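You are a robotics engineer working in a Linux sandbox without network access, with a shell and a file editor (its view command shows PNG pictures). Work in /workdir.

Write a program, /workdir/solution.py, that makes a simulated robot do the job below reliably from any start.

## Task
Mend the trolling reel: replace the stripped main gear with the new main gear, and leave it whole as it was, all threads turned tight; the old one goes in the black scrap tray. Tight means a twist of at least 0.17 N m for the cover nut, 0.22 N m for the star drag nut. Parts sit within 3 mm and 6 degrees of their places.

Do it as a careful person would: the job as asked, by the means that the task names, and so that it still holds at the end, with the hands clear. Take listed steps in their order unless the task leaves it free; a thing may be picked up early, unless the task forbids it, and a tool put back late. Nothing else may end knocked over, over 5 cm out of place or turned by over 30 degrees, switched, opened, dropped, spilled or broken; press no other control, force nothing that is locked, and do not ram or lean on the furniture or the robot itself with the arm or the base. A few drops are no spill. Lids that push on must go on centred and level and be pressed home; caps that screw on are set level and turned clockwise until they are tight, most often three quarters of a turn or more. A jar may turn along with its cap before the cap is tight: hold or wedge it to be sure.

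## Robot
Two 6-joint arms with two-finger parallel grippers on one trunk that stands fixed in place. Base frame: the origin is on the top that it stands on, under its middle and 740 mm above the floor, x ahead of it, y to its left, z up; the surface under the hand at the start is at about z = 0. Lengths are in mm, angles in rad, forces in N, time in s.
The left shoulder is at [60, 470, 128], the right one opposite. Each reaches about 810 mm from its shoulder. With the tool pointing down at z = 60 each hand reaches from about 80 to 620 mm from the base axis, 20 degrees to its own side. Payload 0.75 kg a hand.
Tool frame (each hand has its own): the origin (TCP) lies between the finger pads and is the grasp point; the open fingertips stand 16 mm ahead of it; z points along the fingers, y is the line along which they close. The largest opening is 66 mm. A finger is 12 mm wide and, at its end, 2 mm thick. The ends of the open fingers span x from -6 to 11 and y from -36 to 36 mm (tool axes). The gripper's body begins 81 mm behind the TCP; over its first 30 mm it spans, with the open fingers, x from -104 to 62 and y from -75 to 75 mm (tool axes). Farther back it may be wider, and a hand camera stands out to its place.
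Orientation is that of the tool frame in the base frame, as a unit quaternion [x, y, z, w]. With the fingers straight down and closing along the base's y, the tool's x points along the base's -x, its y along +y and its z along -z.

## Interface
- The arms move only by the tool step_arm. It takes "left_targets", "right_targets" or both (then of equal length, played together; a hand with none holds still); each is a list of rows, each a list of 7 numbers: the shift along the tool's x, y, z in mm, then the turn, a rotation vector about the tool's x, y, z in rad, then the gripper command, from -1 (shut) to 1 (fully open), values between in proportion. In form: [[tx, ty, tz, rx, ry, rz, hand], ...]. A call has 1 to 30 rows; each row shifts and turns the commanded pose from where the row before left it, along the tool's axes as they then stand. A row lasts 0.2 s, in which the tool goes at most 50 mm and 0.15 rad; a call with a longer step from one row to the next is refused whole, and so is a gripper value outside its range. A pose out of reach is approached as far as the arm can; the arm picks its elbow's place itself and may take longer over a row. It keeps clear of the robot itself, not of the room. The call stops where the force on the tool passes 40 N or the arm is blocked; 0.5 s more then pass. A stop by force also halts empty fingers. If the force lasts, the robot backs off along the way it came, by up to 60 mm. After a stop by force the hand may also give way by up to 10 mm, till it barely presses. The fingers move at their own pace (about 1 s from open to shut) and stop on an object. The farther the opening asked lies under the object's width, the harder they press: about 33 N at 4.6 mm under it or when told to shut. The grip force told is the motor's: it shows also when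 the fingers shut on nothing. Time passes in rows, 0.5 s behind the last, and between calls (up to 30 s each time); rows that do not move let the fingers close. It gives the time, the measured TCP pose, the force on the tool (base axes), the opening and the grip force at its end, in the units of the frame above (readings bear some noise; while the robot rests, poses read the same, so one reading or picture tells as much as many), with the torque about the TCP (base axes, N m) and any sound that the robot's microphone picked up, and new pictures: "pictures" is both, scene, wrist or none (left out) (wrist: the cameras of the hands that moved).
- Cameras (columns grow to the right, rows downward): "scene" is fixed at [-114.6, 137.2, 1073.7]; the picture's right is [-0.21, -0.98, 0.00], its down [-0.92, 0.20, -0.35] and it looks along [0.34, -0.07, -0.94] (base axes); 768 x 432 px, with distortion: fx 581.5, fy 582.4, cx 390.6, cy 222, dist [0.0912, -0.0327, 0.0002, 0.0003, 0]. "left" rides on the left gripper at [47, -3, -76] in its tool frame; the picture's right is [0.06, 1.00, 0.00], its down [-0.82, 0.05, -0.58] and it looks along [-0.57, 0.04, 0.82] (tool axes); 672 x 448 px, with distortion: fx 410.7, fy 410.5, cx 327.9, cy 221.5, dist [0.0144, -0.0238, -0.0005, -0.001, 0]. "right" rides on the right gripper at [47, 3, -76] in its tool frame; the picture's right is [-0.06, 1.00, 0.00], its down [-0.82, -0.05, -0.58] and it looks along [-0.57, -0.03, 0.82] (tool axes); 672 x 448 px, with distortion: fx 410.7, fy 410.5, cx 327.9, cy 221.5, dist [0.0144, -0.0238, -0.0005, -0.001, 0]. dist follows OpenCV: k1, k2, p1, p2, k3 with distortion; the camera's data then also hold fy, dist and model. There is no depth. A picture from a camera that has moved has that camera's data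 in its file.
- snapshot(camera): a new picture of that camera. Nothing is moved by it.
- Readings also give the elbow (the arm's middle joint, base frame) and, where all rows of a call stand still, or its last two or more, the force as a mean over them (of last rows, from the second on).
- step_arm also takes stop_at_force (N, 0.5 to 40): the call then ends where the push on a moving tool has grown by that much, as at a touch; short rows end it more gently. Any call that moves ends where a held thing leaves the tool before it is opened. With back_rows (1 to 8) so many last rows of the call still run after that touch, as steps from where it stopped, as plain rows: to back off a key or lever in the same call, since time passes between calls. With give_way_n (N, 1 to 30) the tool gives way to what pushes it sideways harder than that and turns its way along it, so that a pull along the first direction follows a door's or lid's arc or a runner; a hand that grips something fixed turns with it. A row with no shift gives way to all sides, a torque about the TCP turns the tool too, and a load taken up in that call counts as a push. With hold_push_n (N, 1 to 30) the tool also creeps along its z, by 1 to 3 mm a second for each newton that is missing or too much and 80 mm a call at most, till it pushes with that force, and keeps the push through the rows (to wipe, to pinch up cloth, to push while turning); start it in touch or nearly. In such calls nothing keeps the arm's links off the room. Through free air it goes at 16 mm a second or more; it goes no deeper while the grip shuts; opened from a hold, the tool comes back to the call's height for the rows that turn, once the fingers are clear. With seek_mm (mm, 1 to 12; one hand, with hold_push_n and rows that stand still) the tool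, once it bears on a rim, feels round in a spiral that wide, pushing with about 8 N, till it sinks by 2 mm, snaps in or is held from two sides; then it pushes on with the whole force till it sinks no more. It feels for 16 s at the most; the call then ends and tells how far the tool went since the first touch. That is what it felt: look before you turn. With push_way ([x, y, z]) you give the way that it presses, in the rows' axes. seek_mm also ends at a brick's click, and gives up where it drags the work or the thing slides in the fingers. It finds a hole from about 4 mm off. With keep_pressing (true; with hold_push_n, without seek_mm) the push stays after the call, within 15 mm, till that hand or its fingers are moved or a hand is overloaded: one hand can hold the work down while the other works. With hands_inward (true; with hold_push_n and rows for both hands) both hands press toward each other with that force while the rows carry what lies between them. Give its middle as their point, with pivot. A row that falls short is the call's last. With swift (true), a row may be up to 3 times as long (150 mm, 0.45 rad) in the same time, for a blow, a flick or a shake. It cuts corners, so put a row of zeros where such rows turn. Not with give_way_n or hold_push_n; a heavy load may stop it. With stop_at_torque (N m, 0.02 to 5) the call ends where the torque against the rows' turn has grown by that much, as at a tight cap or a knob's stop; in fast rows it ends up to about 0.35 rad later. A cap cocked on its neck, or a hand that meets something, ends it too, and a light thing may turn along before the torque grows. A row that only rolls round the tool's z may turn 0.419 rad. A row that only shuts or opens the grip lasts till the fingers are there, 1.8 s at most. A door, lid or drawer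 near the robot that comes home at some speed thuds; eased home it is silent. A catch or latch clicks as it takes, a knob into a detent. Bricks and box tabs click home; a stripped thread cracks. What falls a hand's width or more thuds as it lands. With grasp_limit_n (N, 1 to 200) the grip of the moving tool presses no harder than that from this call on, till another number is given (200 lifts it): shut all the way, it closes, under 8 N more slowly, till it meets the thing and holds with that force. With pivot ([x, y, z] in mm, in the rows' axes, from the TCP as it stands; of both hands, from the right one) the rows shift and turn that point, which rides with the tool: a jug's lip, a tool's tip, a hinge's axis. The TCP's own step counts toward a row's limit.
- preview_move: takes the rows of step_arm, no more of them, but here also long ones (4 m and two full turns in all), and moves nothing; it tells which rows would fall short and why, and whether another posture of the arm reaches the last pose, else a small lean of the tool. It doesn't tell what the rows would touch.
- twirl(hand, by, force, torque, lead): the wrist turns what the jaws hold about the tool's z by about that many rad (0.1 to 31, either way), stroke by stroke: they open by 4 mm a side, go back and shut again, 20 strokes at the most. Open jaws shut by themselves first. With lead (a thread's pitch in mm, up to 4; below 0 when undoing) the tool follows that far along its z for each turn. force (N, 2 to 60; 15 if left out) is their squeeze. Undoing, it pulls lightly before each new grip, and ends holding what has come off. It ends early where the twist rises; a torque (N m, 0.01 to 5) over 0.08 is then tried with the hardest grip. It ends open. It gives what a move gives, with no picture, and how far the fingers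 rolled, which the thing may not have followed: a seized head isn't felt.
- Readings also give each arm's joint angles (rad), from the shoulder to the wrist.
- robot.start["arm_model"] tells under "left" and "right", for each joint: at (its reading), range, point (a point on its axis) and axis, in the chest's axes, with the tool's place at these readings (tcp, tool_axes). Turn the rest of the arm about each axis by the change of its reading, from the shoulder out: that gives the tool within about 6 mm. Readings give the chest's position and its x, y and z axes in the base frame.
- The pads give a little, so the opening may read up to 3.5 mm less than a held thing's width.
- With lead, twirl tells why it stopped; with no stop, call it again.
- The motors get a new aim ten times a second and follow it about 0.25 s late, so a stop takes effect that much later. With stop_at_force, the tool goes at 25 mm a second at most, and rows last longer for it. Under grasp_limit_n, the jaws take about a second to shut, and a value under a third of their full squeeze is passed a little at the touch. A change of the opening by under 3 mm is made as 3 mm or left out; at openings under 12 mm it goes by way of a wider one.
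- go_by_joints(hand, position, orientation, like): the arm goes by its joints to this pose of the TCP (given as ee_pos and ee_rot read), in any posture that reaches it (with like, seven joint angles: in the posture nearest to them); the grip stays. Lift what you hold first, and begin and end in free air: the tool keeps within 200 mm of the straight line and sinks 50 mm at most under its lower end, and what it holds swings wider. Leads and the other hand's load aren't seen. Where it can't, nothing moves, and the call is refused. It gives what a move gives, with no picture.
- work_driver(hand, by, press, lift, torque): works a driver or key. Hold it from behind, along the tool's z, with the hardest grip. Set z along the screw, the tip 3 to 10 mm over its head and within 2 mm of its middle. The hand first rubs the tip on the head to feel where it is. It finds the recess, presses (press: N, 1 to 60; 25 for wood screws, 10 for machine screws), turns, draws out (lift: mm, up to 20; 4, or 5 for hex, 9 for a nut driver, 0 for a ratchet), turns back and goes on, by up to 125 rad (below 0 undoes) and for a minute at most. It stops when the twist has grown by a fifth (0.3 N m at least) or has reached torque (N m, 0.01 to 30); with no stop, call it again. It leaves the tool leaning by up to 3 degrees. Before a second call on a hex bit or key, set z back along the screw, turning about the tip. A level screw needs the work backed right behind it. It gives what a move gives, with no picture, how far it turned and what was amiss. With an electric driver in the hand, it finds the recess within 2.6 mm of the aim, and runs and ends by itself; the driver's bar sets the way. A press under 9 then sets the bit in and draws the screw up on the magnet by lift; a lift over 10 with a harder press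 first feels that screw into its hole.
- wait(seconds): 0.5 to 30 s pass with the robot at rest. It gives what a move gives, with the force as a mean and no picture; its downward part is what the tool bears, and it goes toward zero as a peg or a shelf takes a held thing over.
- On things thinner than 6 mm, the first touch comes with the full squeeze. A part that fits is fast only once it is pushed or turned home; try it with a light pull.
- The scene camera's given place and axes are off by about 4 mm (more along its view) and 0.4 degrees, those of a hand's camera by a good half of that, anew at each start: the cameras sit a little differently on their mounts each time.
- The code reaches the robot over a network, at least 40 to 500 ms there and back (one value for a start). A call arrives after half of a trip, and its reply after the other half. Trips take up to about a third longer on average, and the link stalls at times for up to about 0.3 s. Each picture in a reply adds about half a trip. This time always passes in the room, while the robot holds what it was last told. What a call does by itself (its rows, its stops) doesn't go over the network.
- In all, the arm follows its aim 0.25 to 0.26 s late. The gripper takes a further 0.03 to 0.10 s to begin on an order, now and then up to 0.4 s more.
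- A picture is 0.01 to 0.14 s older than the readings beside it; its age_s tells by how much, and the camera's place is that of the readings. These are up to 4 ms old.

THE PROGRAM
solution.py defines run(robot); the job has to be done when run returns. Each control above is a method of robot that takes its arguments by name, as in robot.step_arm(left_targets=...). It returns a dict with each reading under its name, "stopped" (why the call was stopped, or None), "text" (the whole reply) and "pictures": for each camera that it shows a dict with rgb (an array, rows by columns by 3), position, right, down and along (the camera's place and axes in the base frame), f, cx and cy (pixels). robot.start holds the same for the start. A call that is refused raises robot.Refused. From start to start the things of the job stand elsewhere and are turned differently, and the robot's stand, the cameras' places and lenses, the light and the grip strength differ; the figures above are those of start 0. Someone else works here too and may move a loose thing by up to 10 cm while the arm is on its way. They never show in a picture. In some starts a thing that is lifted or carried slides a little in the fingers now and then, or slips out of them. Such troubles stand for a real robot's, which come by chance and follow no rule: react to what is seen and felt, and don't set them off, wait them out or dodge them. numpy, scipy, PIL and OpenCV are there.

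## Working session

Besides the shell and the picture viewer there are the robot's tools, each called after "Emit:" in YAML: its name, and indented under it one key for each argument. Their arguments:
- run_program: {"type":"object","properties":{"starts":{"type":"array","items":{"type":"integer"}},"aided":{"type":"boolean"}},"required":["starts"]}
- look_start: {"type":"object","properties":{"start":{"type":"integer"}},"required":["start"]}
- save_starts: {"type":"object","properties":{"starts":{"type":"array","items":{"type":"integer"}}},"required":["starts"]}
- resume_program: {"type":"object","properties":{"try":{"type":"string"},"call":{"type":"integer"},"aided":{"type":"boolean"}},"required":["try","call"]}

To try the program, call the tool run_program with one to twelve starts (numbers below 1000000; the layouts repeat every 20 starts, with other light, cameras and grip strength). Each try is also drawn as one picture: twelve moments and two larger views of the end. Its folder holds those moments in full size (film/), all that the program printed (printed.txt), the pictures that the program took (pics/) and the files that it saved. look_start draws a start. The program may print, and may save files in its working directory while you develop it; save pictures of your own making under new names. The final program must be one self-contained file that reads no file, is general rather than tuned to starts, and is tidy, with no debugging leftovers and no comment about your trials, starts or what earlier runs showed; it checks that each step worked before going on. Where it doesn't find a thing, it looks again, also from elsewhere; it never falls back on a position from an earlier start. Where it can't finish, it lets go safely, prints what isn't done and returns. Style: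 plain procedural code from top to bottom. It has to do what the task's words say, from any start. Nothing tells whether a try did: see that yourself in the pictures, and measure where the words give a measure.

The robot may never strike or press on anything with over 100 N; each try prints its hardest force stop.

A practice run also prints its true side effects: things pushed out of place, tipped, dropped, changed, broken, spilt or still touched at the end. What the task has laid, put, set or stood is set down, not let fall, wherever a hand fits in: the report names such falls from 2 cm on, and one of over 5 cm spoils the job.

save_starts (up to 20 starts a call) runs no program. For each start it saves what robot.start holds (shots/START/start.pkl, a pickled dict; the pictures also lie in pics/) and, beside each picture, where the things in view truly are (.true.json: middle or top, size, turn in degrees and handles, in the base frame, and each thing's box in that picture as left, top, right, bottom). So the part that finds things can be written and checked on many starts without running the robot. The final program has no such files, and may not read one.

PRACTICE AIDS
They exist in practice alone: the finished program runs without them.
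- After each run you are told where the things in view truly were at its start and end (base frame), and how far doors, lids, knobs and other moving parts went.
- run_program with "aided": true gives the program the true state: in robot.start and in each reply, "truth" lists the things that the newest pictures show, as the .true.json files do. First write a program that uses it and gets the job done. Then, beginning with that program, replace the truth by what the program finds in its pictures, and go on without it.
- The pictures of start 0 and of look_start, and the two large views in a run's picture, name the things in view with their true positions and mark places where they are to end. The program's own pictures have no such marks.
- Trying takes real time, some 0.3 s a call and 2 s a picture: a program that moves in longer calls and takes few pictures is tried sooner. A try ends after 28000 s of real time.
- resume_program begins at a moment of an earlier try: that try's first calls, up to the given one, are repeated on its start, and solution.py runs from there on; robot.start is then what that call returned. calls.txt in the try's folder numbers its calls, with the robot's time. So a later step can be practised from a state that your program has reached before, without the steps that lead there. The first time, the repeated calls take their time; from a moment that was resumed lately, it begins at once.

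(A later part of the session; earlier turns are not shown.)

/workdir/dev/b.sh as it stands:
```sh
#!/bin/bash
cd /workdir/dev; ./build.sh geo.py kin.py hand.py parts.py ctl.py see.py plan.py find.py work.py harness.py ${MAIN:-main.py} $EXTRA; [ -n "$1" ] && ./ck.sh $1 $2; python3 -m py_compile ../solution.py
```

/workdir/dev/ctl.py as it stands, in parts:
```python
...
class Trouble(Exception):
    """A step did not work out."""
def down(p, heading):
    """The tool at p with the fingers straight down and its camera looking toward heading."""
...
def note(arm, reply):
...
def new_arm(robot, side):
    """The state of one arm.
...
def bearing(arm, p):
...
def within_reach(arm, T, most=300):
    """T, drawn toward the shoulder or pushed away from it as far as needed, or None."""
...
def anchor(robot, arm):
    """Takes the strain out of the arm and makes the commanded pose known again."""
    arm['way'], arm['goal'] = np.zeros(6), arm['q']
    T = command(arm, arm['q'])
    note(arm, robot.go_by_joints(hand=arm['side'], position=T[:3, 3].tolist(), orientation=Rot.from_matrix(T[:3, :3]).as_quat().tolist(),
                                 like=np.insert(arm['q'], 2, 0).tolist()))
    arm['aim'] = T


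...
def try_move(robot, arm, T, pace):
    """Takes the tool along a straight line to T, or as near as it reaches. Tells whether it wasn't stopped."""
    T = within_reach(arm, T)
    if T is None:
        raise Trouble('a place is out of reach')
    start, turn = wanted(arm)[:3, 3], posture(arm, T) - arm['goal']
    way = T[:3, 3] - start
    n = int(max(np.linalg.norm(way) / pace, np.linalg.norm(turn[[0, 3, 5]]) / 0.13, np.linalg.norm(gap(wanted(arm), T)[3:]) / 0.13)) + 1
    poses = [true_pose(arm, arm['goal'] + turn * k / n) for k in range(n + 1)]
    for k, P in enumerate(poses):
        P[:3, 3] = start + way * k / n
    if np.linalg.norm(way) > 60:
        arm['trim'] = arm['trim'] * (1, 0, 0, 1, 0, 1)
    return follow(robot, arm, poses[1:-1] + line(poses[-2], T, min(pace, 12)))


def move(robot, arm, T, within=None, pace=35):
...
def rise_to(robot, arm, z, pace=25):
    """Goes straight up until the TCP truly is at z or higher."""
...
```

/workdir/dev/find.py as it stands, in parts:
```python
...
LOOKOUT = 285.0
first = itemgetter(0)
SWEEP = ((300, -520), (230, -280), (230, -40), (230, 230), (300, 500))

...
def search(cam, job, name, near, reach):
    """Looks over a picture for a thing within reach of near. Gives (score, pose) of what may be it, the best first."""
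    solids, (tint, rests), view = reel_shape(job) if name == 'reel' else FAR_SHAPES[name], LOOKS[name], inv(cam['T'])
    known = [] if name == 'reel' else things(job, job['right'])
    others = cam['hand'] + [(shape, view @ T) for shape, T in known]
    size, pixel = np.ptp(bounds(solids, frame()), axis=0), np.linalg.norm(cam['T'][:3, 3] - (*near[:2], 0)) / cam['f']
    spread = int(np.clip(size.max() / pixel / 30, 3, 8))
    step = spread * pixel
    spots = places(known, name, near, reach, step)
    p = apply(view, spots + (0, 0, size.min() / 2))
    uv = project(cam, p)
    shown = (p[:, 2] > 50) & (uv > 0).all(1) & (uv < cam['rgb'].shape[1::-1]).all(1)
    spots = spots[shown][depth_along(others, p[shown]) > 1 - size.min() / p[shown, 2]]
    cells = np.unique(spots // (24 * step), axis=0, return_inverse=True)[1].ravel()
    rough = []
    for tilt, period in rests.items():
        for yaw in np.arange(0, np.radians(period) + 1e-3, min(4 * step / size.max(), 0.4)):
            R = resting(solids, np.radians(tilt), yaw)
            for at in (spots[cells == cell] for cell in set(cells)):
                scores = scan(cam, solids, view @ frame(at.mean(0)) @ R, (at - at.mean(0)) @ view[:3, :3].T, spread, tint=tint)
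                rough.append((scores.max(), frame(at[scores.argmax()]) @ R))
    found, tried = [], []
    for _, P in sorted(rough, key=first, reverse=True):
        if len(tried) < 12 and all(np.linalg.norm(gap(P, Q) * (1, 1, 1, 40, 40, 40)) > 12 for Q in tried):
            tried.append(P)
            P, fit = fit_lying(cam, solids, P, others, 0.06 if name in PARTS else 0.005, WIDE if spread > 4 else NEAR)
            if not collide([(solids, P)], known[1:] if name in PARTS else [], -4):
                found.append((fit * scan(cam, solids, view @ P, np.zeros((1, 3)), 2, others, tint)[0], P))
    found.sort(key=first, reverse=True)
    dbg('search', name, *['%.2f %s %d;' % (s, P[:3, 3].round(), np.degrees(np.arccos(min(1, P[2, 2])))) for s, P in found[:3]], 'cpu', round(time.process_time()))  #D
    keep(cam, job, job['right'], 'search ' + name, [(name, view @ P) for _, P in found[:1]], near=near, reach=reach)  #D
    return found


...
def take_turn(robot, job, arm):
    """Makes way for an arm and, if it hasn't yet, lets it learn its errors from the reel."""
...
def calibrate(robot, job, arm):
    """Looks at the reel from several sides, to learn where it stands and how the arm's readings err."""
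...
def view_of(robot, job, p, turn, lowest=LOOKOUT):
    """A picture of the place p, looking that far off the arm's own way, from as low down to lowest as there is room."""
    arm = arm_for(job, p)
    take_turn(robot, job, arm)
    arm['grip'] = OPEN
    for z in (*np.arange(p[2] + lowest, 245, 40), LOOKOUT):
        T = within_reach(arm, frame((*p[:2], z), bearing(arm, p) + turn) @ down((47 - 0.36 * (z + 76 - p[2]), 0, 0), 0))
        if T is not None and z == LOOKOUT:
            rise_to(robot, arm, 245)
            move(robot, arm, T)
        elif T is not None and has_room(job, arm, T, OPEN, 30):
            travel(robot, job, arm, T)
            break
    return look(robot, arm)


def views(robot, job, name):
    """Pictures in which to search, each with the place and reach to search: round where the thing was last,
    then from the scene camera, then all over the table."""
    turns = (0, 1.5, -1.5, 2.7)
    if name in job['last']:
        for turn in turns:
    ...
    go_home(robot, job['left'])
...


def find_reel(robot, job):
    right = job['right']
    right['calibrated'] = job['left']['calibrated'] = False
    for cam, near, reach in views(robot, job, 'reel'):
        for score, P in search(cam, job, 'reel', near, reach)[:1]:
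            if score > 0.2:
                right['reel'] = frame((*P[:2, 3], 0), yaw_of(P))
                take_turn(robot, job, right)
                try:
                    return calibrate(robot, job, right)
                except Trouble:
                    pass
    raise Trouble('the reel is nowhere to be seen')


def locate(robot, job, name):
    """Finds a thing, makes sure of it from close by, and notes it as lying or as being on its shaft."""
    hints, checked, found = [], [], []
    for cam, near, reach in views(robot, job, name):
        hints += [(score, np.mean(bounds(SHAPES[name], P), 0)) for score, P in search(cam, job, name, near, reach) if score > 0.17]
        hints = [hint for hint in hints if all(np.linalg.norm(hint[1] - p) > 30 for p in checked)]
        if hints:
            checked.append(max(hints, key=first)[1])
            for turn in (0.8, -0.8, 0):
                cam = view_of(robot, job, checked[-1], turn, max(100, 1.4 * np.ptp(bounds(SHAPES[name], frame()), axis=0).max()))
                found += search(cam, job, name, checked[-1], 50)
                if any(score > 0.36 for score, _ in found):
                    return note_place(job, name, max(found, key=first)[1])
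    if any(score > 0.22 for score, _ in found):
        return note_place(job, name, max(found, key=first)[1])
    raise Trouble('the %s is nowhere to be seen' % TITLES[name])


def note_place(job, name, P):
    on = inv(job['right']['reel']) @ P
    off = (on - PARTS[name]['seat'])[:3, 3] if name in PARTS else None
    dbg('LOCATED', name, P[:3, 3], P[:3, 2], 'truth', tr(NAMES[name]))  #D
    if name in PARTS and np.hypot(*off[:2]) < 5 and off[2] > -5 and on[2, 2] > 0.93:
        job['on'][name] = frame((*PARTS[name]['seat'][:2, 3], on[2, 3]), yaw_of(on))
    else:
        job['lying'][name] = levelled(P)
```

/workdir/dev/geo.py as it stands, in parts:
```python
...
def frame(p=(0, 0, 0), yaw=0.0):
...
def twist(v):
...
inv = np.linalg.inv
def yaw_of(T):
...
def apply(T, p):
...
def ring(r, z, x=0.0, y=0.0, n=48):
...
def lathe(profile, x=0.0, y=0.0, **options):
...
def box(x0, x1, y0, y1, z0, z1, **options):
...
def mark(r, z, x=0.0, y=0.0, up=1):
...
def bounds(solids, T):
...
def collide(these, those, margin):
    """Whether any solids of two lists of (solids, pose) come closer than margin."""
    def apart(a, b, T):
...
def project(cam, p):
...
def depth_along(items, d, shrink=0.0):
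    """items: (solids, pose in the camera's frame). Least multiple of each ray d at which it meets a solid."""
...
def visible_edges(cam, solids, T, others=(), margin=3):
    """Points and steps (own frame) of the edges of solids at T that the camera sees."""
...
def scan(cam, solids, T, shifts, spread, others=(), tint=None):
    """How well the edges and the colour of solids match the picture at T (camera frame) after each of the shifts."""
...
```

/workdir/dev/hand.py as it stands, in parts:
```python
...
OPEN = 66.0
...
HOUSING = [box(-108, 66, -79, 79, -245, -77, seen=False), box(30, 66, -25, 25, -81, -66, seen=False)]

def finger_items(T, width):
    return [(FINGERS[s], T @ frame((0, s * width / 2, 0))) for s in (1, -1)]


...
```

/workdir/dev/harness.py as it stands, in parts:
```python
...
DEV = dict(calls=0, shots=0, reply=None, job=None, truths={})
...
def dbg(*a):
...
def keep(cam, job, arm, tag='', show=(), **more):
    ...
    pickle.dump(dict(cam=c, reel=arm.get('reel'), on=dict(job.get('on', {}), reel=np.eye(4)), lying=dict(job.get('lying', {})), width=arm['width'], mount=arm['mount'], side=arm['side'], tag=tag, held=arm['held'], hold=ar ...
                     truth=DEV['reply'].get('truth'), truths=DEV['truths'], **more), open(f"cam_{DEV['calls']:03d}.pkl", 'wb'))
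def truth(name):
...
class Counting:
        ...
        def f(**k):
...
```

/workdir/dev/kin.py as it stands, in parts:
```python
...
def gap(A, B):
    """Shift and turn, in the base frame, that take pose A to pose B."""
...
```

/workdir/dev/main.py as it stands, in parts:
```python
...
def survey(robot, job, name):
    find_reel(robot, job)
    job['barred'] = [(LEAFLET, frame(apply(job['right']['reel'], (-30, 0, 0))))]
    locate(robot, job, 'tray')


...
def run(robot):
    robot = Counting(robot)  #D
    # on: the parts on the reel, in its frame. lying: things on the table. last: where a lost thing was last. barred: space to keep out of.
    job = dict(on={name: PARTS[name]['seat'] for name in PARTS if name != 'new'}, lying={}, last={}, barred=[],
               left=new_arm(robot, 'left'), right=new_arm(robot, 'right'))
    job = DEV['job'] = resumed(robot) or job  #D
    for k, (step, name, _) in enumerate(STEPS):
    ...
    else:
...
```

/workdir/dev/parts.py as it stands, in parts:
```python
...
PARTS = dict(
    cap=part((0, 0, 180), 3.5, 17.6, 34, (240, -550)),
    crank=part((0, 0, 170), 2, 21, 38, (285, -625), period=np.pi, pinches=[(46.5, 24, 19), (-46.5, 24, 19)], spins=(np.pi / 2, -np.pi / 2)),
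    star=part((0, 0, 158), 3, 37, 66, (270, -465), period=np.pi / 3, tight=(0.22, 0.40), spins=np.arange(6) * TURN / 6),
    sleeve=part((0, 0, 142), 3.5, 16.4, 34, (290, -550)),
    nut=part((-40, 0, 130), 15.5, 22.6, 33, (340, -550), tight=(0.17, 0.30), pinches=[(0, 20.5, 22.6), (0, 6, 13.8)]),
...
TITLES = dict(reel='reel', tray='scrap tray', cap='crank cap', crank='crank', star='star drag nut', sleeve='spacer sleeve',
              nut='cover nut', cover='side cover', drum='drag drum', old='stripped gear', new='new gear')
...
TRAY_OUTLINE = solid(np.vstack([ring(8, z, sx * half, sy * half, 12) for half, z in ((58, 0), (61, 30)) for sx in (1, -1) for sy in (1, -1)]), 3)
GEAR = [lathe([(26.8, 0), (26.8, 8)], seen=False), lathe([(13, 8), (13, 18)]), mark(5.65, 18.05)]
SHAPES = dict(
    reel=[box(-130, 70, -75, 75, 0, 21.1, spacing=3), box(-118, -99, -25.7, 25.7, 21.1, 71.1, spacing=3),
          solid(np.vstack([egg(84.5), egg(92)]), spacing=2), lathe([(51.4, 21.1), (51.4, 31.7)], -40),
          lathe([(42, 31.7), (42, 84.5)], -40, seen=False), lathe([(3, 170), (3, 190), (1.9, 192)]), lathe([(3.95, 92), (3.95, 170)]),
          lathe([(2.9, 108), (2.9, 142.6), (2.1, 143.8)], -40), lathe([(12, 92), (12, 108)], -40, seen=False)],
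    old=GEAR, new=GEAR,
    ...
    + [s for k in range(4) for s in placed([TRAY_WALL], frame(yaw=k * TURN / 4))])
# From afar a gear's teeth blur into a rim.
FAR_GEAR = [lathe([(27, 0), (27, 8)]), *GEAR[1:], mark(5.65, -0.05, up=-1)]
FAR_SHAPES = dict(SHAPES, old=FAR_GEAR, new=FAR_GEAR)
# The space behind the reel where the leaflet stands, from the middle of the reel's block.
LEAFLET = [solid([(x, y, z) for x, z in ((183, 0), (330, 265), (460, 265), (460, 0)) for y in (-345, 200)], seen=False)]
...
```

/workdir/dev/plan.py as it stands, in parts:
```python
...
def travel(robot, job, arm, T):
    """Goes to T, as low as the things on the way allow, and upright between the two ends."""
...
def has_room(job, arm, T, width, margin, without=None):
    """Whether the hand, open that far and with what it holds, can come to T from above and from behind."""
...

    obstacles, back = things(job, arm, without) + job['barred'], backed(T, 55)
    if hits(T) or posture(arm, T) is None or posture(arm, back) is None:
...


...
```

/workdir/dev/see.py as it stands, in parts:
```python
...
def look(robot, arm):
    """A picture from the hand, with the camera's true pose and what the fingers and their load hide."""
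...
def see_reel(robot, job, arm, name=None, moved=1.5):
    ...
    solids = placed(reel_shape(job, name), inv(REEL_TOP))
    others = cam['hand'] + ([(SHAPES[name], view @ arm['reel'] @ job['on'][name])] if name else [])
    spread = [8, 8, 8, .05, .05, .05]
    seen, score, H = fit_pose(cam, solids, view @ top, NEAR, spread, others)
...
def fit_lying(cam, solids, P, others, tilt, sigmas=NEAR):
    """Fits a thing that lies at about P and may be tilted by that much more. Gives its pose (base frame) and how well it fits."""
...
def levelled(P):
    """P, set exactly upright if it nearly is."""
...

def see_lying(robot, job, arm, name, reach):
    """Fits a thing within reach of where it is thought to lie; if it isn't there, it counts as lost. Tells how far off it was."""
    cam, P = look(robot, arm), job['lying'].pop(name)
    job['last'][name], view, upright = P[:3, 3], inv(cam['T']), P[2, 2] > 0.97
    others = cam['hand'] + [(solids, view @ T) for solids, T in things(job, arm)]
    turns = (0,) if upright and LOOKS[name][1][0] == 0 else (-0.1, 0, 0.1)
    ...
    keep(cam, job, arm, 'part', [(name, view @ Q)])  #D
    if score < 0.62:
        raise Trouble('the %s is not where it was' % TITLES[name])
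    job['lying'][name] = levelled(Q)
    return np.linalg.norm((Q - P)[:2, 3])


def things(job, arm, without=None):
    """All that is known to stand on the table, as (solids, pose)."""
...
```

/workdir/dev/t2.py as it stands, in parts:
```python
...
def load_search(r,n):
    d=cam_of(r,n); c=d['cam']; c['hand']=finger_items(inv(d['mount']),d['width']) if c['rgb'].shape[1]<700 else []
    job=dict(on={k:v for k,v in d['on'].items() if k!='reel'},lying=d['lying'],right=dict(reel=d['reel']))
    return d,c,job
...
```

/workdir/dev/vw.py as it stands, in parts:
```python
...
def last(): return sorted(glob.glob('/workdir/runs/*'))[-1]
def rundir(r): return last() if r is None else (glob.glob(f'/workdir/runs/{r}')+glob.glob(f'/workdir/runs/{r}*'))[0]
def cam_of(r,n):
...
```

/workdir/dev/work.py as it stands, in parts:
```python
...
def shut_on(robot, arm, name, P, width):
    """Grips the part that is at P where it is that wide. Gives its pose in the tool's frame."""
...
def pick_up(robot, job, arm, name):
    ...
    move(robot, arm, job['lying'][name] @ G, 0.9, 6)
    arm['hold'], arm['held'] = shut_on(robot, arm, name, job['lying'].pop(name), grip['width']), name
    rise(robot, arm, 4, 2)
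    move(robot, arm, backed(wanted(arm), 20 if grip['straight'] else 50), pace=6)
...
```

View /workdir/v/a.png

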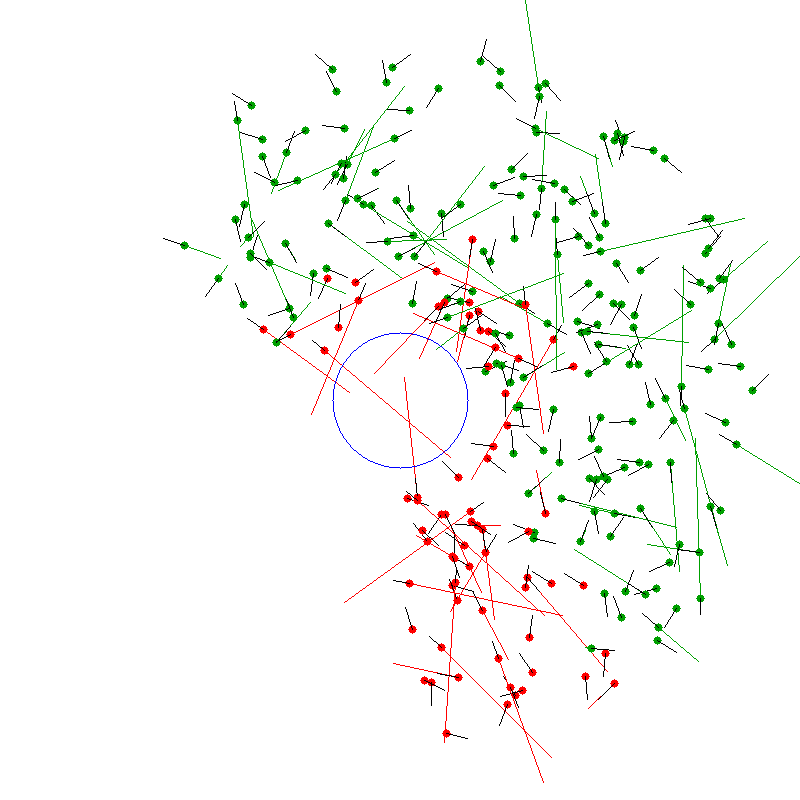

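```bash
cd /workdir/dev; export OMP_NUM_THREADS=1; cat > ed.py <<'E'
def sub(f,a,b):
    s=open(f).read(); assert s.count(a)==1,(f,s.count(a),a); open(f,'w').write(s.replace(a,b))
def between(f,a,b,new):
    s=open(f).read(); i=s.index(a); j=s.index(b,i+1) if b else len(s); open(f,'w').write(s[:i]+new+s[j:])
E
python3 - <<'E'
from ed import *
sub('hand.py',"\n\ndef finger_items","""MAST = [lathe([(50, 0), (50, 60)], seen=False), lathe([(28, 60), (28, 1000)], seen=False)]
BEHIND_MAST = [box(-400, 0, -30, 30, 0, 1000, seen=False)]
ARM_BASE = [lathe([(100, -128), (100, 72)], seen=False), box(-200, 0, -60, 60, -128, -50, seen=False)]  # from the shoulder


def finger_items""")
sub('ctl.py','''    note(arm, robot.go_by_joints(hand=arm['side'], position=T[:3, 3].tolist(), orientation=Rot.from_matrix(T[:3, :3]).as_quat().tolist(),
                                 like=np.insert(arm['q'], 2, 0).tolist()))
    arm['aim'] = T
''','''    try:
        note(arm, robot.go_by_joints(hand=arm['side'], position=T[:3, 3].tolist(), like=np.insert(arm['q'], 2, 0).tolist(),
                                     orientation=Rot.from_matrix(T[:3, :3]).as_quat().tolist()))
        arm['aim'] = T
    except robot.Refused:  # too near the robot's own body; the command stays as it is
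        pass
''')
sub('ctl.py','''    """Takes the tool along a straight line to T, or as near as it reaches. Tells whether it wasn't stopped."""''',
'''    """Takes the tool to T, or as near as it reaches, in a straight line unless that leads over the arm's base.
    Tells whether it wasn't stopped."""''')
sub('ctl.py','''    for k, P in enumerate(poses):
        P[:3, 3] = start + way * k / n
''','''    chord = np.linspace(start, T[:3, 3], n + 1)
    radii = np.linalg.norm((chord - arm['shoulder'])[:, :2], axis=1)
    straight = radii.min() > min(200, radii[0] - 10, radii[-1] - 10)
    for P, p in zip(poses, chord):
        P[:3, 3] = p if straight else (*P[:2, 3], p[2])
''')
sub('plan.py',"things(job, arm, without) + job['barred'], backed","things(job, arm, without) + job['fixed'] + job['barred'], backed")
sub('see.py','''    others = cam['hand'] + ([(SHAPES[name], view @ arm['reel'] @ job['on'][name])] if name else [])
''','''    unsure = {lost: PARTS[lost]['seat'] for lost in job['last'] if lost in PARTS} | ({name: job['on'][name]} if name else {})
    others = cam['hand'] + [(SHAPES[thing], view @ arm['reel'] @ P) for thing, P in unsure.items()]
''')
sub('see.py','''    cam, P = look(robot, arm), job['lying'].pop(name)
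    job['last'][name], view, upright = P[:3, 3], inv(cam['T']), P[2, 2] > 0.97
''','''    cam, P = look(robot, arm), job['lying'].pop(name)
    view, upright = inv(cam['T']), P[2, 2] > 0.97
''')
sub('see.py','''    if score < 0.62:
        raise''','''    if score < 0.62:
        job['last'][name] = P[:3, 3]
        raise''')
sub('work.py','''    arm['hold'], arm['held'] = shut_on(robot, arm, name, job['lying'].pop(name), grip['width']), name
''','''    arm['hold'], arm['held'] = shut_on(robot, arm, name, job['lying'][name], grip['width']), name
    del job['lying'][name]
''')
sub('find.py','''    others = cam['hand'] + [(shape, view @ T) for shape, T in known]
''','''    others = cam['hand'] + [(shape, view @ T) for shape, T in known + job['fixed']]
''')
sub('find.py','''    spots = spots[shown][depth_along(others, p[shown]) > 1 - size.min() / p[shown, 2]]
''','''    spots = spots[shown][depth_along(others if name in PARTS else [], p[shown]) > 1 - size.min() / p[shown, 2]]
''')
sub('find.py','''            if not collide([(solids, P)], known[1:] if name in PARTS else [], -4):''','''            if name == 'reel' or not collide([(solids, P)], known[1:] + job['fixed'], -6):''')
between('find.py',"    for z in (*np.arange(p[2] + lowest","def views(",'''    for z in (*np.arange(p[2] + lowest, 245, 40), LOOKOUT):
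        T = within_reach(arm, frame((*p[:2], z), bearing(arm, p) + turn) @ down((47 - 0.36 * (z + 76 - p[2]), 0, 0), 0))
        if T is None:
            continue
        if z < LOOKOUT and has_room(job, arm, T, OPEN, 25):
            travel(robot, job, arm, T)
            break
        if z == LOOKOUT and not collide([(HOUSING, T)], job['fixed'] + job['barred'], 10):
            rise_to(robot, arm, 245)
            move(robot, arm, T)
    return look(robot, arm)


''')
between('find.py',"def find_reel(","def note_place(",'''def find_reel(robot, job):
    """Finds the reel and, unless it stands where it was known to stand, has the right arm learn its errors from it."""
    right = job['right']
    for cam, near, reach in views(robot, job, 'reel'):
        for score, P in search(cam, job, 'reel', near, reach)[:1]:
            if score > 0.2 and right['calibrated'] and np.linalg.norm(gap(P, right['reel']) * (1, 1, 0, 0, 0, 100)) < 16:
                return None
            if score > 0.2:
                right['reel'] = frame((*P[:2, 3], 0), yaw_of(P))
                right['calibrated'] = job['left']['calibrated'] = False
                take_turn(robot, job, right)
                try:
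                    return calibrate(robot, job, right)
                except Trouble:
                    pass
    raise Trouble('the reel is nowhere to be seen')


def look_closely(robot, job, name, p):
    """Searches for a thing at p from close by, and from several sides unless it is plain at once."""
    found, size = [], np.ptp(bounds(SHAPES[name], frame()), axis=0).max()
    for turn in (0.8, -0.8, 0):
        if not any(score > SURE for score, _ in found):
            found += search(view_of(robot, job, p, turn, max(100, 1.4 * size)), job, name, p, 50)
    return found


def locate(robot, job, name):
    """Finds a thing, makes sure of it from close by, and notes it as lying or as being on its shaft."""
    hints, found = [], []
    checked = [np.full(3, np.inf)]
    for cam, near, reach in views(robot, job, name):
        hints += [(score, np.mean(bounds(SHAPES[name], P), 0)) for score, P in search(cam, job, name, near, reach) if score > HINT]
        for _ in range(2):
            hints = [(score, p) for score, p in hints if np.linalg.norm(p - checked, axis=1).min() > 30]
            if hints:
                checked.append(max(hints, key=first)[1])
                found += look_closely(robot, job, name, checked[-1])
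            if any(score > SURE for score, _ in found):
                return note_place(job, name, max(found, key=first)[1])
    if any(score > LIKELY for score, _ in found):
        return note_place(job, name, max(found, key=first)[1])
    raise Trouble('the %s is nowhere to be seen' % TITLES[name])


''')
sub('find.py',"first = itemgetter(0)\n","HINT, LIKELY, SURE = 0.17, 0.24, 0.35  # scores of a search\nfirst = itemgetter(0)\n")
sub('find.py',"""    on = inv(job['right']['reel']) @ P
""","""    job['last'].pop(name, None)
    on = inv(job['right']['reel']) @ P
""")
sub('main.py',"""    job['barred'] = [(LEAFLET, frame(apply(job['right']['reel'], (-30, 0, 0))))]
""","""    job['fixed'][3:] = [(LEAFLET, frame(apply(job['right']['reel'], (-30, 0, 0))))]
""")
between('main.py',"    # on: the parts","    job = DEV","""    left, right = new_arm(robot, 'left'), new_arm(robot, 'right')
    # on: the parts on the reel, in its frame. lying: things on the table. last: where a lost thing was last.
    # fixed: the robot's body and the leaflet. barred: other space to keep out of.
    job = dict(left=left, right=right, on={name: PARTS[name]['seat'] for name in PARTS if name != 'new'}, lying={}, last={},
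               fixed=[(MAST, frame()), (ARM_BASE, frame(left['shoulder'])), (ARM_BASE, frame(right['shoulder']))],
               barred=[(BEHIND_MAST, frame())])
""")
sub('harness.py',"truths=DEV['truths'], **more)","truths=DEV['truths'], leaflet=job['fixed'][3][1] if len(job['fixed']) > 3 else None, **more)")
sub('t2.py',"right=dict(reel=d['reel']))","right=dict(reel=d['reel']),fixed=[(MAST,frame()),(ARM_BASE,frame((60,470,128))),(ARM_BASE,frame((60,-470,128)))]+([(LEAFLET,frame(apply(d['reel'],(-30,0,0))))] if d['reel'] is not None else []))")
E
grep -n "barred\|job=dict\|job = dict" c4.py c5.py; cat > t3.py <<'E'
from t2 import *
for r,n,name,near,reach in [('030_start7',15,'tray',(250,0,0),480),('030_start8',15,'tray',(250,0,0),480),('030_start8',17,'tray',(176,-258,0),50),('030_start8',52,'cap',(223,-377,0),50)]:
    d,c,job=load_search(r,n)
    t=time.process_time(); f=search(c,job,name,np.array(near,float),reach)
    print(r,n,name,*['%.2f %s %d;' % (s, P[:3, 3].round(), np.degrees(np.arccos(min(1, P[2, 2])))) for s, P in f[:3]],round(time.process_time()-t,1))
E
python3 t3.py
```

```text
c4.py:10:    job=dict(on={n:p['seat'] for n,p in PARTS.items() if n!='new'},lying=dict(tray=F(g['black scrap tray'])),last={},right=new_arm(r,'right'),left=new_arm(r,'left'))
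c4.py:12:    job['barred']=[(LEAFLET,frame((*g['trolling reel']['centre'][:2],0)))]; job['new']=F(g['new main gear'],4)
030_start7 15 tray 0.25 [ -28. -191.    0.] 0; 0.24 [ 137. -227.   -0.] 0; 0.24 [ 136. -227.    0.] 0; 1.8
030_start8 15 tray 0.53 [ 173. -252.    0.] 0; 0.50 [ 176. -256.   -0.] 0; 0.50 [ 176. -257.   -0.] 0; 1.9
030_start8 17 tray 0.39 [ 174. -268.   -2.] 0; 0.39 [ 174. -268.   -2.] 0; 0.17 [ 177. -259.   -1.] 0; 0.7
030_start8 52 cap 0.49 [ 227. -380.    9.] 92; 0.49 [ 228. -397.    9.] 87; 0.49 [ 226. -380.    9.] 92; 1.1
```

```bash
cd /workdir/dev; export OMP_NUM_THREADS=1; python3 vw.py 030_start6:46 030_start6:55 030_start6:81 030_start6:89 030_start8:52 030_start8:56 030_start6:153 030_start6:168 -c 4 -s 2 -k 225 230 445 430
```

```text
(no output)
```

View /workdir/v/a.png

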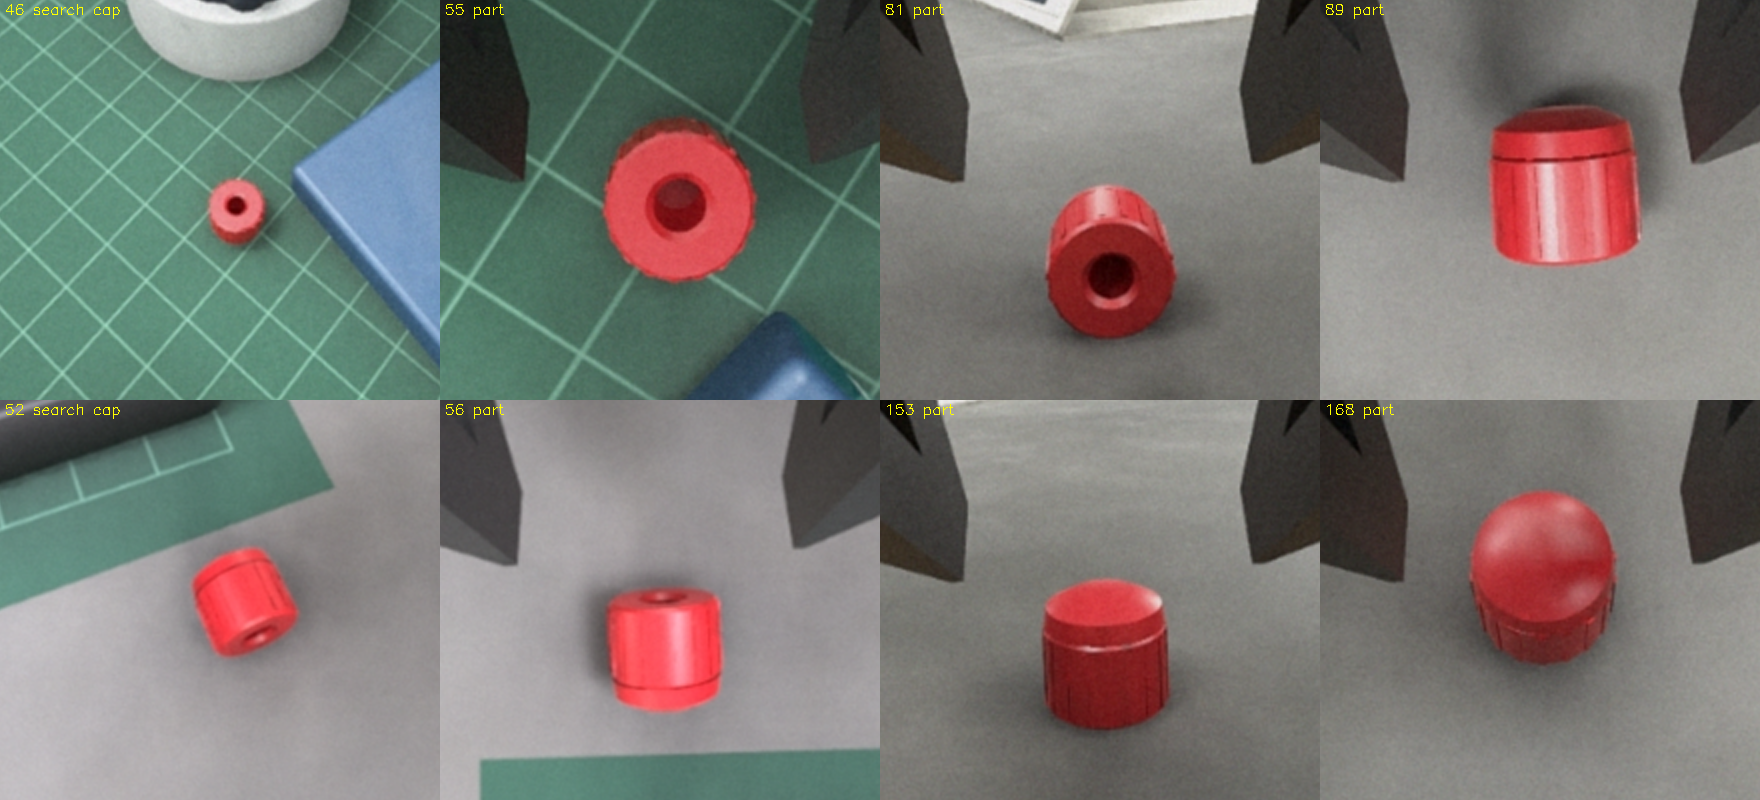

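```bash
cd /workdir/dev; export OMP_NUM_THREADS=1; cat > t4.py <<'E'
from vw import *
import re,sys
def parts_in(run,name):
    log=open(rundir(run)+'/log.txt').read()
    for n in re.findall(r'\[(\d+)\] part %s 0\.[7-9]'%name,log):
        d=cam_of(run,n); c=d['cam']; c['hand']=finger_items(inv(d['mount']),d['width'])
        yield run+':'+n,c,c['T']@c['show'][0][1]
def flipped(S,P):
    M=frame(np.mean(bounds(S,frame()),0)); return P@M@twist([0,0,0,np.pi,0,0])@inv(M)
def evidence(c,S,P,e0=0.5):
    Q,s=fit_lying(c,S,P,c['hand'],0.005 if P[2,2]>0.97 else 0.08)
    own,step=visible_edges(c,S,inv(c['T'])@Q,c['hand'])
    return s,(s-e0)*np.linalg.norm(step,axis=1).sum()
def cap(r1,z1,r2,z2,b): return [lathe([(r1,0),(r1,z1)]),lathe([(r2,z1),(r2-0.2,z2),(2,18)]),mark(b,-0.05,up=-1)]
if __name__=='__main__':
    data=[x for r in ('030_start6','030_start8','029_start0','029_start3') for x in parts_in(r,'cap')]
    def ev(p): S=cap(*p); return np.mean([evidence(c,S,P)[0] for _,c,P in data])
    p=np.array([9.4,13,9.1,16.5,3.4]); best=ev(p); print(best,np.mean([evidence(c,SHAPES['cap'],P)[0] for _,c,P in data]))
    for step in (0.4,0.2):
        for i in range(5):
            for s in (1,-1):
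                while True:
                    q=p.copy(); q[i]+=s*step; v=ev(q)
                    if v>best+0.0005: best,p=v,q
                    else: break
    print(p,best); S=cap(*p)
    for tag,c,P in data: print(tag[9:],int(np.degrees(np.arccos(min(1,P[2,2])))),np.round([*evidence(c,S,P),*evidence(c,S,flipped(S,P))],2),end=' | ')
    for name in ('new','old','nut'):
        print('\n',name,end=' ')
        for r in ('029_start0','029_start3'):
            for tag,c,P in list(parts_in(r,name))[:5]: S=FAR_SHAPES[name]; print(np.round([*evidence(c,S,P),*evidence(c,S,flipped(S,P))],2),end=' ')
E
python3 t4.py
```

```text
0.7897471979221448 0.8333232152689714
[ 9.4 13.4  9.3 16.1  3.4] 0.7948642952198506
6:51 177 [ 0.85 64.17  0.83 59.26] | 6:55 178 [ 0.84 58.6   0.83 58.16] | 6:81 88 [ 0.83 61.25  0.79 50.61] | 6:87 89 [ 0.79 54.76  0.65 29.94] | 6:89 88 [ 0.81 55.02  0.56 12.15] | 6:153 0 [ 0.83 58.51  0.57 13.52] | 6:165 0 [ 0.83 59.6   0.77 49.82] | 6:168 0 [ 0.74 41.83  0.74 44.78] | 6:188 0 [ 0.79 51.46  0.74 44.33] | 8:56 92 [ 0.7  35.65  0.78 55.21] | 8:74 92 [ 0.71 37.02  0.79 57.94] | 0:45 0 [ 0.81 54.44  0.76 47.97] | 0:1335 0 [ 0.82 57.04  0.76 49.02] | 0:1339 0 [ 0.77 47.96  0.74 45.56] | 3:46 0 [ 0.81 55.67  0.76 48.93] | 3:1336 0 [ 0.83 58.63  0.78 50.75] | 3:1340 0 [ 0.76 45.48  0.74 43.97] | 
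 new [ 0.53 11.98  0.5  -0.9 ] [  0.53  10.6    0.37 -33.05] [  0.53  12.11   0.39 -28.51] [  0.57  24.68   0.37 -32.65] [  0.54  15.08   0.45 -13.05] [  0.54  13.61   0.43 -17.76] [  0.51   3.69   0.37 -33.69] [  0.51   5.99   0.32 -50.86] [  0.53  10.28   0.36 -32.27] [  0.47  -9.82   0.4  -22.44] 
 old [  0.64  55.01   0.39 -29.53] [  0.63  54.15   0.42 -21.97] [  0.61  45.     0.34 -40.8 ] [  0.6   40.58   0.37 -34.22] [  0.57  29.69   0.45 -14.22] [  0.62  43.15   0.4  -22.5 ] 
 nut [  0.78  40.39   0.39 -26.42] [  0.77  39.96   0.38 -26.18] [  0.78  41.27   0.33 -38.04] [ 0.76 37.94  0.47 -4.82] [ 0.76 37.8   0.48 -2.58] [  0.72  31.99   0.26 -54.33] 
```

```bash
cd /workdir/dev; export OMP_NUM_THREADS=1; python3 - <<'E'
from ed import *
sub('parts.py',"lathe([(13, 8), (13, 18)]), mark(5.65, 18.05)]","lathe([(13, 8), (13, 18)]), mark(5.65, 18.05), mark(5.65, -0.05, up=-1)]")
between('parts.py',"# From afar a gear's","# The space behind",'''# From afar a gear's teeth blur into a rim. The cap's groove and bore tell its ends apart.
FAR_GEAR = [lathe([(27, 0), (27, 8)]), *GEAR[1:]]
FAR_CAP = [lathe([(9.4, 0), (9.4, 13.4)]), lathe([(9.3, 13.4), (9.1, 16.1), (2, 18)]), mark(3.4, -0.05, up=-1)]
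FAR_SHAPES = dict(SHAPES, old=FAR_GEAR, new=FAR_GEAR, cap=FAR_CAP)
''')
sub('find.py',"""                found.append((fit * scan(cam, solids, view @ P, np.zeros((1, 3)), 2, others, tint)[0], P))
""","""                likely = 0.85 if P[2, 2] < -0.9 else 1  # an underside has fewer edges to fit
                found.append((likely * fit * scan(cam, solids, view @ P, np.zeros((1, 3)), 2, others, tint)[0], P))
""")
sub('see.py',"def see_lying(",'''def right_way_up(cam, P):
    """The pose P of a cap that stands on one of its ends, turned over if the dark bore tells so."""
    top = frame(apply(P, (0, 0, 9)) + (0, 0, 9))
    middle, rim = (np.median(cv2.remap(cam['rgb'][..., 0], *np.float32(project(cam, apply(inv(cam['T']) @ top, ring(r, 0))).T[:, None]),
                                       cv2.INTER_LINEAR)) for r in (1.5, 6))
    dbg('bore', round(middle / rim, 2), P[2, 2].round(1))  #D
    wrong = middle < 0.72 * rim if P[2, 2] > 0 else middle > 0.88 * rim
    return P @ twist([0, 0, 18, np.pi, 0, 0]) if wrong else P


def see_lying(''')
sub('see.py',"""    job['lying'][name] = levelled(Q)
    return np.linalg.norm((Q - P)[:2, 3])
""","""    job['lying'][name] = levelled(right_way_up(cam, Q) if name == 'cap' and abs(Q[2, 2]) > 0.9 else Q)
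    return np.linalg.norm((job['lying'][name] - P)[:3, 3])
""")
E
cat > t5.py <<'E'
from t4 import *
import see
see.dbg=lambda *a:print(*a[1:],end=' | ')
for r in ('030_start6','029_start0','029_start3','028_start1','028_start2','028_start17'):
    try:
        for tag,c,P in parts_in(r,'cap'):
            if abs(P[2,2])>0.9: right_way_up(c,P)
    except Exception as e: print(e)
for r,n in (('030_start6',43),('030_start6',46)):
    c=cam_of(r,n)['cam']; right_way_up(c,c['T']@c['show'][0][1])
E
python3 t5.py; echo; python3 t3.py | tail -1
cat > sab.py <<'E'
SABOTAGE, VICTIMS = 0.5, ['crank', 'star', 'nut', 'cover', 'drum', 'old', 'new']
E
EXTRA=sab.py ./b.sh
```

```text
0.54 -1.0 | 0.53 -1.0 | 1.02 1.0 | 0.99 1.0 | 0.99 1.0 | 0.97 1.0 | 1.0 1.0 | 1.0 1.0 | 0.98 1.0 | 0.99 1.0 | 1.0 1.0 | 0.98 1.0 | 1.0 1.0 | 1.0 1.0 | 0.97 1.0 | 0.98 1.0 | 1.0 1.0 | 0.98 1.0 | 0.96 1.0 | 0.94 1.0 | 0.92 1.0 | 0.36 -1.0 | 0.4 -1.0 | 
030_start8 52 cap 0.44 [ 228. -397.    9.] 87; 0.42 [ 228. -397.   10.] 87; 0.42 [ 227. -397.    9.] 87; 1.3
```

Emit:
run_program:
  starts: [7,8,9,10]
  aided: true

```text
start 7: the program ran to its end; ended at 1750 s after 1027 calls; force stops 0; side effects: none; picture: runs/032_start7/film.png
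truly, at the start (base frame, mm): trolling reel middle [174.0, 7.0, 96.0], turned -75.0 degrees; new main gear middle [141.0, 279.0, 13.0], turned -59.0 degrees; side cover middle [175.0, 5.0, 117.0], turned -75.0 degrees; spacer sleeve middle [182.0, -22.0, 150.0], turned -75.0 degrees; reel crank middle [182.0, -22.0, 187.0], turned -75.0 degrees; cover nut middle [171.0, 17.0, 142.0], turned -75.0 degrees; star drag nut middle [182.0, -22.0, 164.0], turned -75.0 degrees; crank cap middle [182.0, -22.0, 189.0], turned -75.0 degrees; black scrap tray top [143.0, -233.0, 4.0], turned -89.0 degrees; gear change leaflet middle [468.0, -102.0, 133.0], turned -93.0 degrees; black scrap tray middle [143.0, -233.0, 15.0], turned -89.0 degrees; decoy motor middle [480.0, 390.0, 27.0], turned 102.0 degrees; white spares tray middle [141.0, 279.0, 8.0], turned -59.0 degrees
truly, at the end (base frame, mm): trolling reel middle [174.0, 7.0, 96.0], turned -75.0 degrees; new main gear middle [182.0, -21.0, 105.0], turned -53.0 degrees; side cover middle [174.0, 5.0, 117.0], turned -76.0 degrees; spacer sleeve middle [291.0, -549.0, 8.0], turned 160.0 degrees; reel crank middle [286.0, -627.0, 18.0], turned 144.0 degrees; cover nut middle [206.0, -120.0, 11.0], turned 44.0 degrees; star drag nut middle [270.0, -477.0, 6.0], turned -123.0 degrees; crank cap middle [241.0, -550.0, 9.0], turned 154.0 degrees; stripped main gear middle [141.0, -219.0, 13.0], turned -109.0 degrees; black scrap tray top [143.0, -233.0, 4.0], turned -89.0 degrees; decoy motor middle [480.0, 390.0, 27.0], turned 102.0 degrees; white spares tray middle [141.0, 279.0, 8.0], turned -59.0 degrees; black scrap tray middle [143.0, -233.0, 15.0], turned -89.0 degrees
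Mishap: the crank has slipped from the fingers.
Mishap: the crank is not where it was.
Mishap: the drag drum has slipped from the fingers.
Mishap: the side cover has slipped from the fingers.
Mishap: the cover nut has slipped from the fingers.
Mishap: the hand has no room to take the cover nut.
Mishap: the hand has no room to take the cover nut.
Mishap: the hand has no room to take the cover nut.
Mishap: the hand has no room to take the cover nut.
Not done: fit the cover nut; fit the spacer sleeve; fit the star drag nut; fit the crank; fit the crank cap.

start 8: the program ran to its end; ended at 2145 s after 1288 calls; force stops 0; side effects: troll gear old was dropped, not set down; picture: runs/032_start8/film.png
truly, at the start (base frame, mm): trolling reel middle [191.0, -63.0, 96.0], turned -98.0 degrees; new main gear middle [195.0, 238.0, 13.0], turned -94.0 degrees; side cover middle [191.0, -65.0, 117.0], turned -98.0 degrees; reel crank middle [187.0, -93.0, 187.0], turned -98.0 degrees; cover nut middle [192.0, -53.0, 142.0], turned -98.0 degrees; star drag nut middle [187.0, -93.0, 164.0], turned -98.0 degrees; crank cap middle [187.0, -93.0, 189.0], turned -98.0 degrees; black scrap tray top [185.0, -270.0, 4.0], turned -90.0 degrees; black scrap tray middle [185.0, -270.0, 15.0], turned -90.0 degrees; decoy motor middle [530.0, 340.0, 27.0], turned 102.0 degrees; white spares tray middle [195.0, 238.0, 8.0], turned -94.0 degrees; gear change leaflet middle [504.0, -87.0, 133.0], turned -92.0 degrees
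truly, at the end (base frame, mm): trolling reel middle [190.0, -65.0, 96.0], turned -98.0 degrees; new main gear middle [186.0, -94.0, 105.0], turned -128.0 degrees; side cover middle [191.0, -66.0, 117.0], turned -98.0 degrees; reel crank middle [186.0, -95.0, 187.0], turned -98.0 degrees; cover nut middle [192.0, -55.0, 143.0], turned -149.0 degrees; star drag nut middle [186.0, -95.0, 164.0], turned -80.0 degrees; crank cap middle [249.0, -552.0, 9.0], turned 153.0 degrees; stripped main gear middle [185.0, -269.0, 13.0], turned -122.0 degrees; black scrap tray top [185.0, -270.0, 4.0], turned -90.0 degrees; black scrap tray middle [185.0, -270.0, 15.0], turned -90.0 degrees; decoy motor middle [530.0, 340.0, 27.0], turned 102.0 degrees; white spares tray middle [195.0, 238.0, 8.0], turned -94.0 degrees
Mishap: the stripped gear has slipped from the fingers.
Mishap: the drag drum has slipped from the fingers.
Mishap: the star drag nut has slipped from the fingers.
Mishap: the crank has slipped from the fingers.
Mishap: a place is out of reach.
Mishap: a place is out of reach.
Mishap: a place is out of reach.
Mishap: a place is out of reach.
Not done: fit the crank; fit the crank cap.

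start 9: the program ran to its end; ended at 3113 s after 1628 calls; force stops 0; side effects: none; picture: runs/032_start9/film.png
truly, at the start (base frame, mm): trolling reel middle [153.0, 36.0, 96.0], turned -91.0 degrees; new main gear middle [168.0, 270.0, 13.0], turned -103.0 degrees; side cover middle [153.0, 34.0, 117.0], turned -91.0 degrees; reel crank middle [153.0, 6.0, 187.0], turned -91.0 degrees; cover nut middle [154.0, 46.0, 142.0], turned -91.0 degrees; star drag nut middle [153.0, 6.0, 164.0], turned -91.0 degrees; crank cap middle [153.0, 6.0, 189.0], turned -91.0 degrees; black scrap tray top [146.0, -231.0, 4.0], turned -92.0 degrees; gear change leaflet middle [471.0, -102.0, 133.0], turned -88.0 degrees; black scrap tray middle [146.0, -231.0, 15.0], turned -92.0 degrees; decoy motor middle [480.0, 390.0, 27.0], turned 102.0 degrees; white spares tray middle [168.0, 270.0, 8.0], turned -103.0 degrees
truly, at the end (base frame, mm): trolling reel middle [152.0, 32.0, 96.0], turned -91.0 degrees; new main gear middle [152.0, 2.0, 105.0], turned -119.0 degrees; side cover middle [151.0, 30.0, 117.0], turned -89.0 degrees; reel crank middle [151.0, 2.0, 187.0], turned 89.0 degrees; cover nut middle [152.0, 42.0, 143.0], turned 143.0 degrees; star drag nut middle [151.0, 2.0, 164.0], turned -63.0 degrees; crank cap middle [151.0, 2.0, 189.0], turned -92.0 degrees; stripped main gear middle [144.0, -219.0, 13.0], turned -111.0 degrees; black scrap tray top [146.0, -231.0, 4.0], turned -92.0 degrees; decoy motor middle [480.0, 390.0, 27.0], turned 102.0 degrees; white spares tray middle [169.0, 270.0, 8.0], turned -103.0 degrees; black scrap tray middle [146.0, -231.0, 15.0], turned -92.0 degrees
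Mishap: the crank has slipped from the fingers.
Mishap: the cover nut has slipped from the fingers.
Mishap: the new gear has slipped from the fingers.
Mishap: the new gear is nowhere to be seen.
Mishap: the new gear is nowhere to be seen.
Mishap: the cover nut is not where it was.
Mishap: the cover nut has slipped from the fingers.
Mishap: the star drag nut has slipped from the fingers.
The reel is mended.

start 10: the program ran to its end; ended at 635 s after 258 calls; force stops 0; side effects: none; picture: runs/032_start10/film.png
truly, at the start (base frame, mm): trolling reel middle [192.0, -54.0, 96.0], turned -66.0 degrees; new main gear middle [181.0, 231.0, 13.0], turned -119.0 degrees; side cover middle [193.0, -56.0, 117.0], turned -66.0 degrees; reel crank middle [205.0, -82.0, 187.0], turned -66.0 degrees; cover nut middle [188.0, -45.0, 142.0], turned -66.0 degrees; star drag nut middle [205.0, -82.0, 164.0], turned -66.0 degrees; crank cap middle [205.0, -82.0, 189.0], turned -66.0 degrees; black scrap tray top [191.0, -275.0, 4.0], turned -89.0 degrees; black scrap tray middle [191.0, -275.0, 15.0], turned -89.0 degrees; gear change leaflet middle [503.0, -148.0, 133.0], turned -94.0 degrees; decoy motor middle [530.0, 340.0, 27.0], turned 102.0 degrees; white spares tray middle [181.0, 231.0, 8.0], turned -119.0 degrees
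truly, at the end (base frame, mm): trolling reel middle [192.0, -55.0, 96.0], turned -66.0 degrees; new main gear middle [181.0, 231.0, 13.0], turned -119.0 degrees; side cover middle [193.0, -57.0, 117.0], turned -66.0 degrees; reel crank middle [124.0, -273.0, 22.0], turned 9.0 degrees; cover nut middle [188.0, -46.0, 142.0], turned -66.0 degrees; star drag nut middle [204.0, -83.0, 164.0], turned -66.0 degrees; crank cap middle [224.0, -553.0, 9.0], turned 157.0 degrees; black scrap tray top [190.0, -275.0, 4.0], turned -89.0 degrees; black scrap tray middle [190.0, -275.0, 15.0], turned -89.0 degrees; decoy motor middle [530.0, 340.0, 27.0], turned 102.0 degrees; white spares tray middle [181.0, 231.0, 8.0], turned -119.0 degrees; gear change leaflet middle [503.0, -148.0, 133.0], turned -94.0 degrees
Mishap: the crank has slipped from the fingers.
Mishap: the hand has no room to take the crank.
Mishap: the hand has no room to take the crank.
Mishap: the hand has no room to take the crank.
Mishap: the hand has no room to take the crank.
Not done: take off the crank; take off the star drag nut; take off the spacer sleeve; take off the cover nut; take off the side cover; take off the drag drum; put the stripped gear in the scrap tray; fit the new gear; fit the drag drum; fit the side cover; fit the cover nut; fit the spacer sleeve; fit the star drag nut; fit the crank; fit the crank cap.
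```

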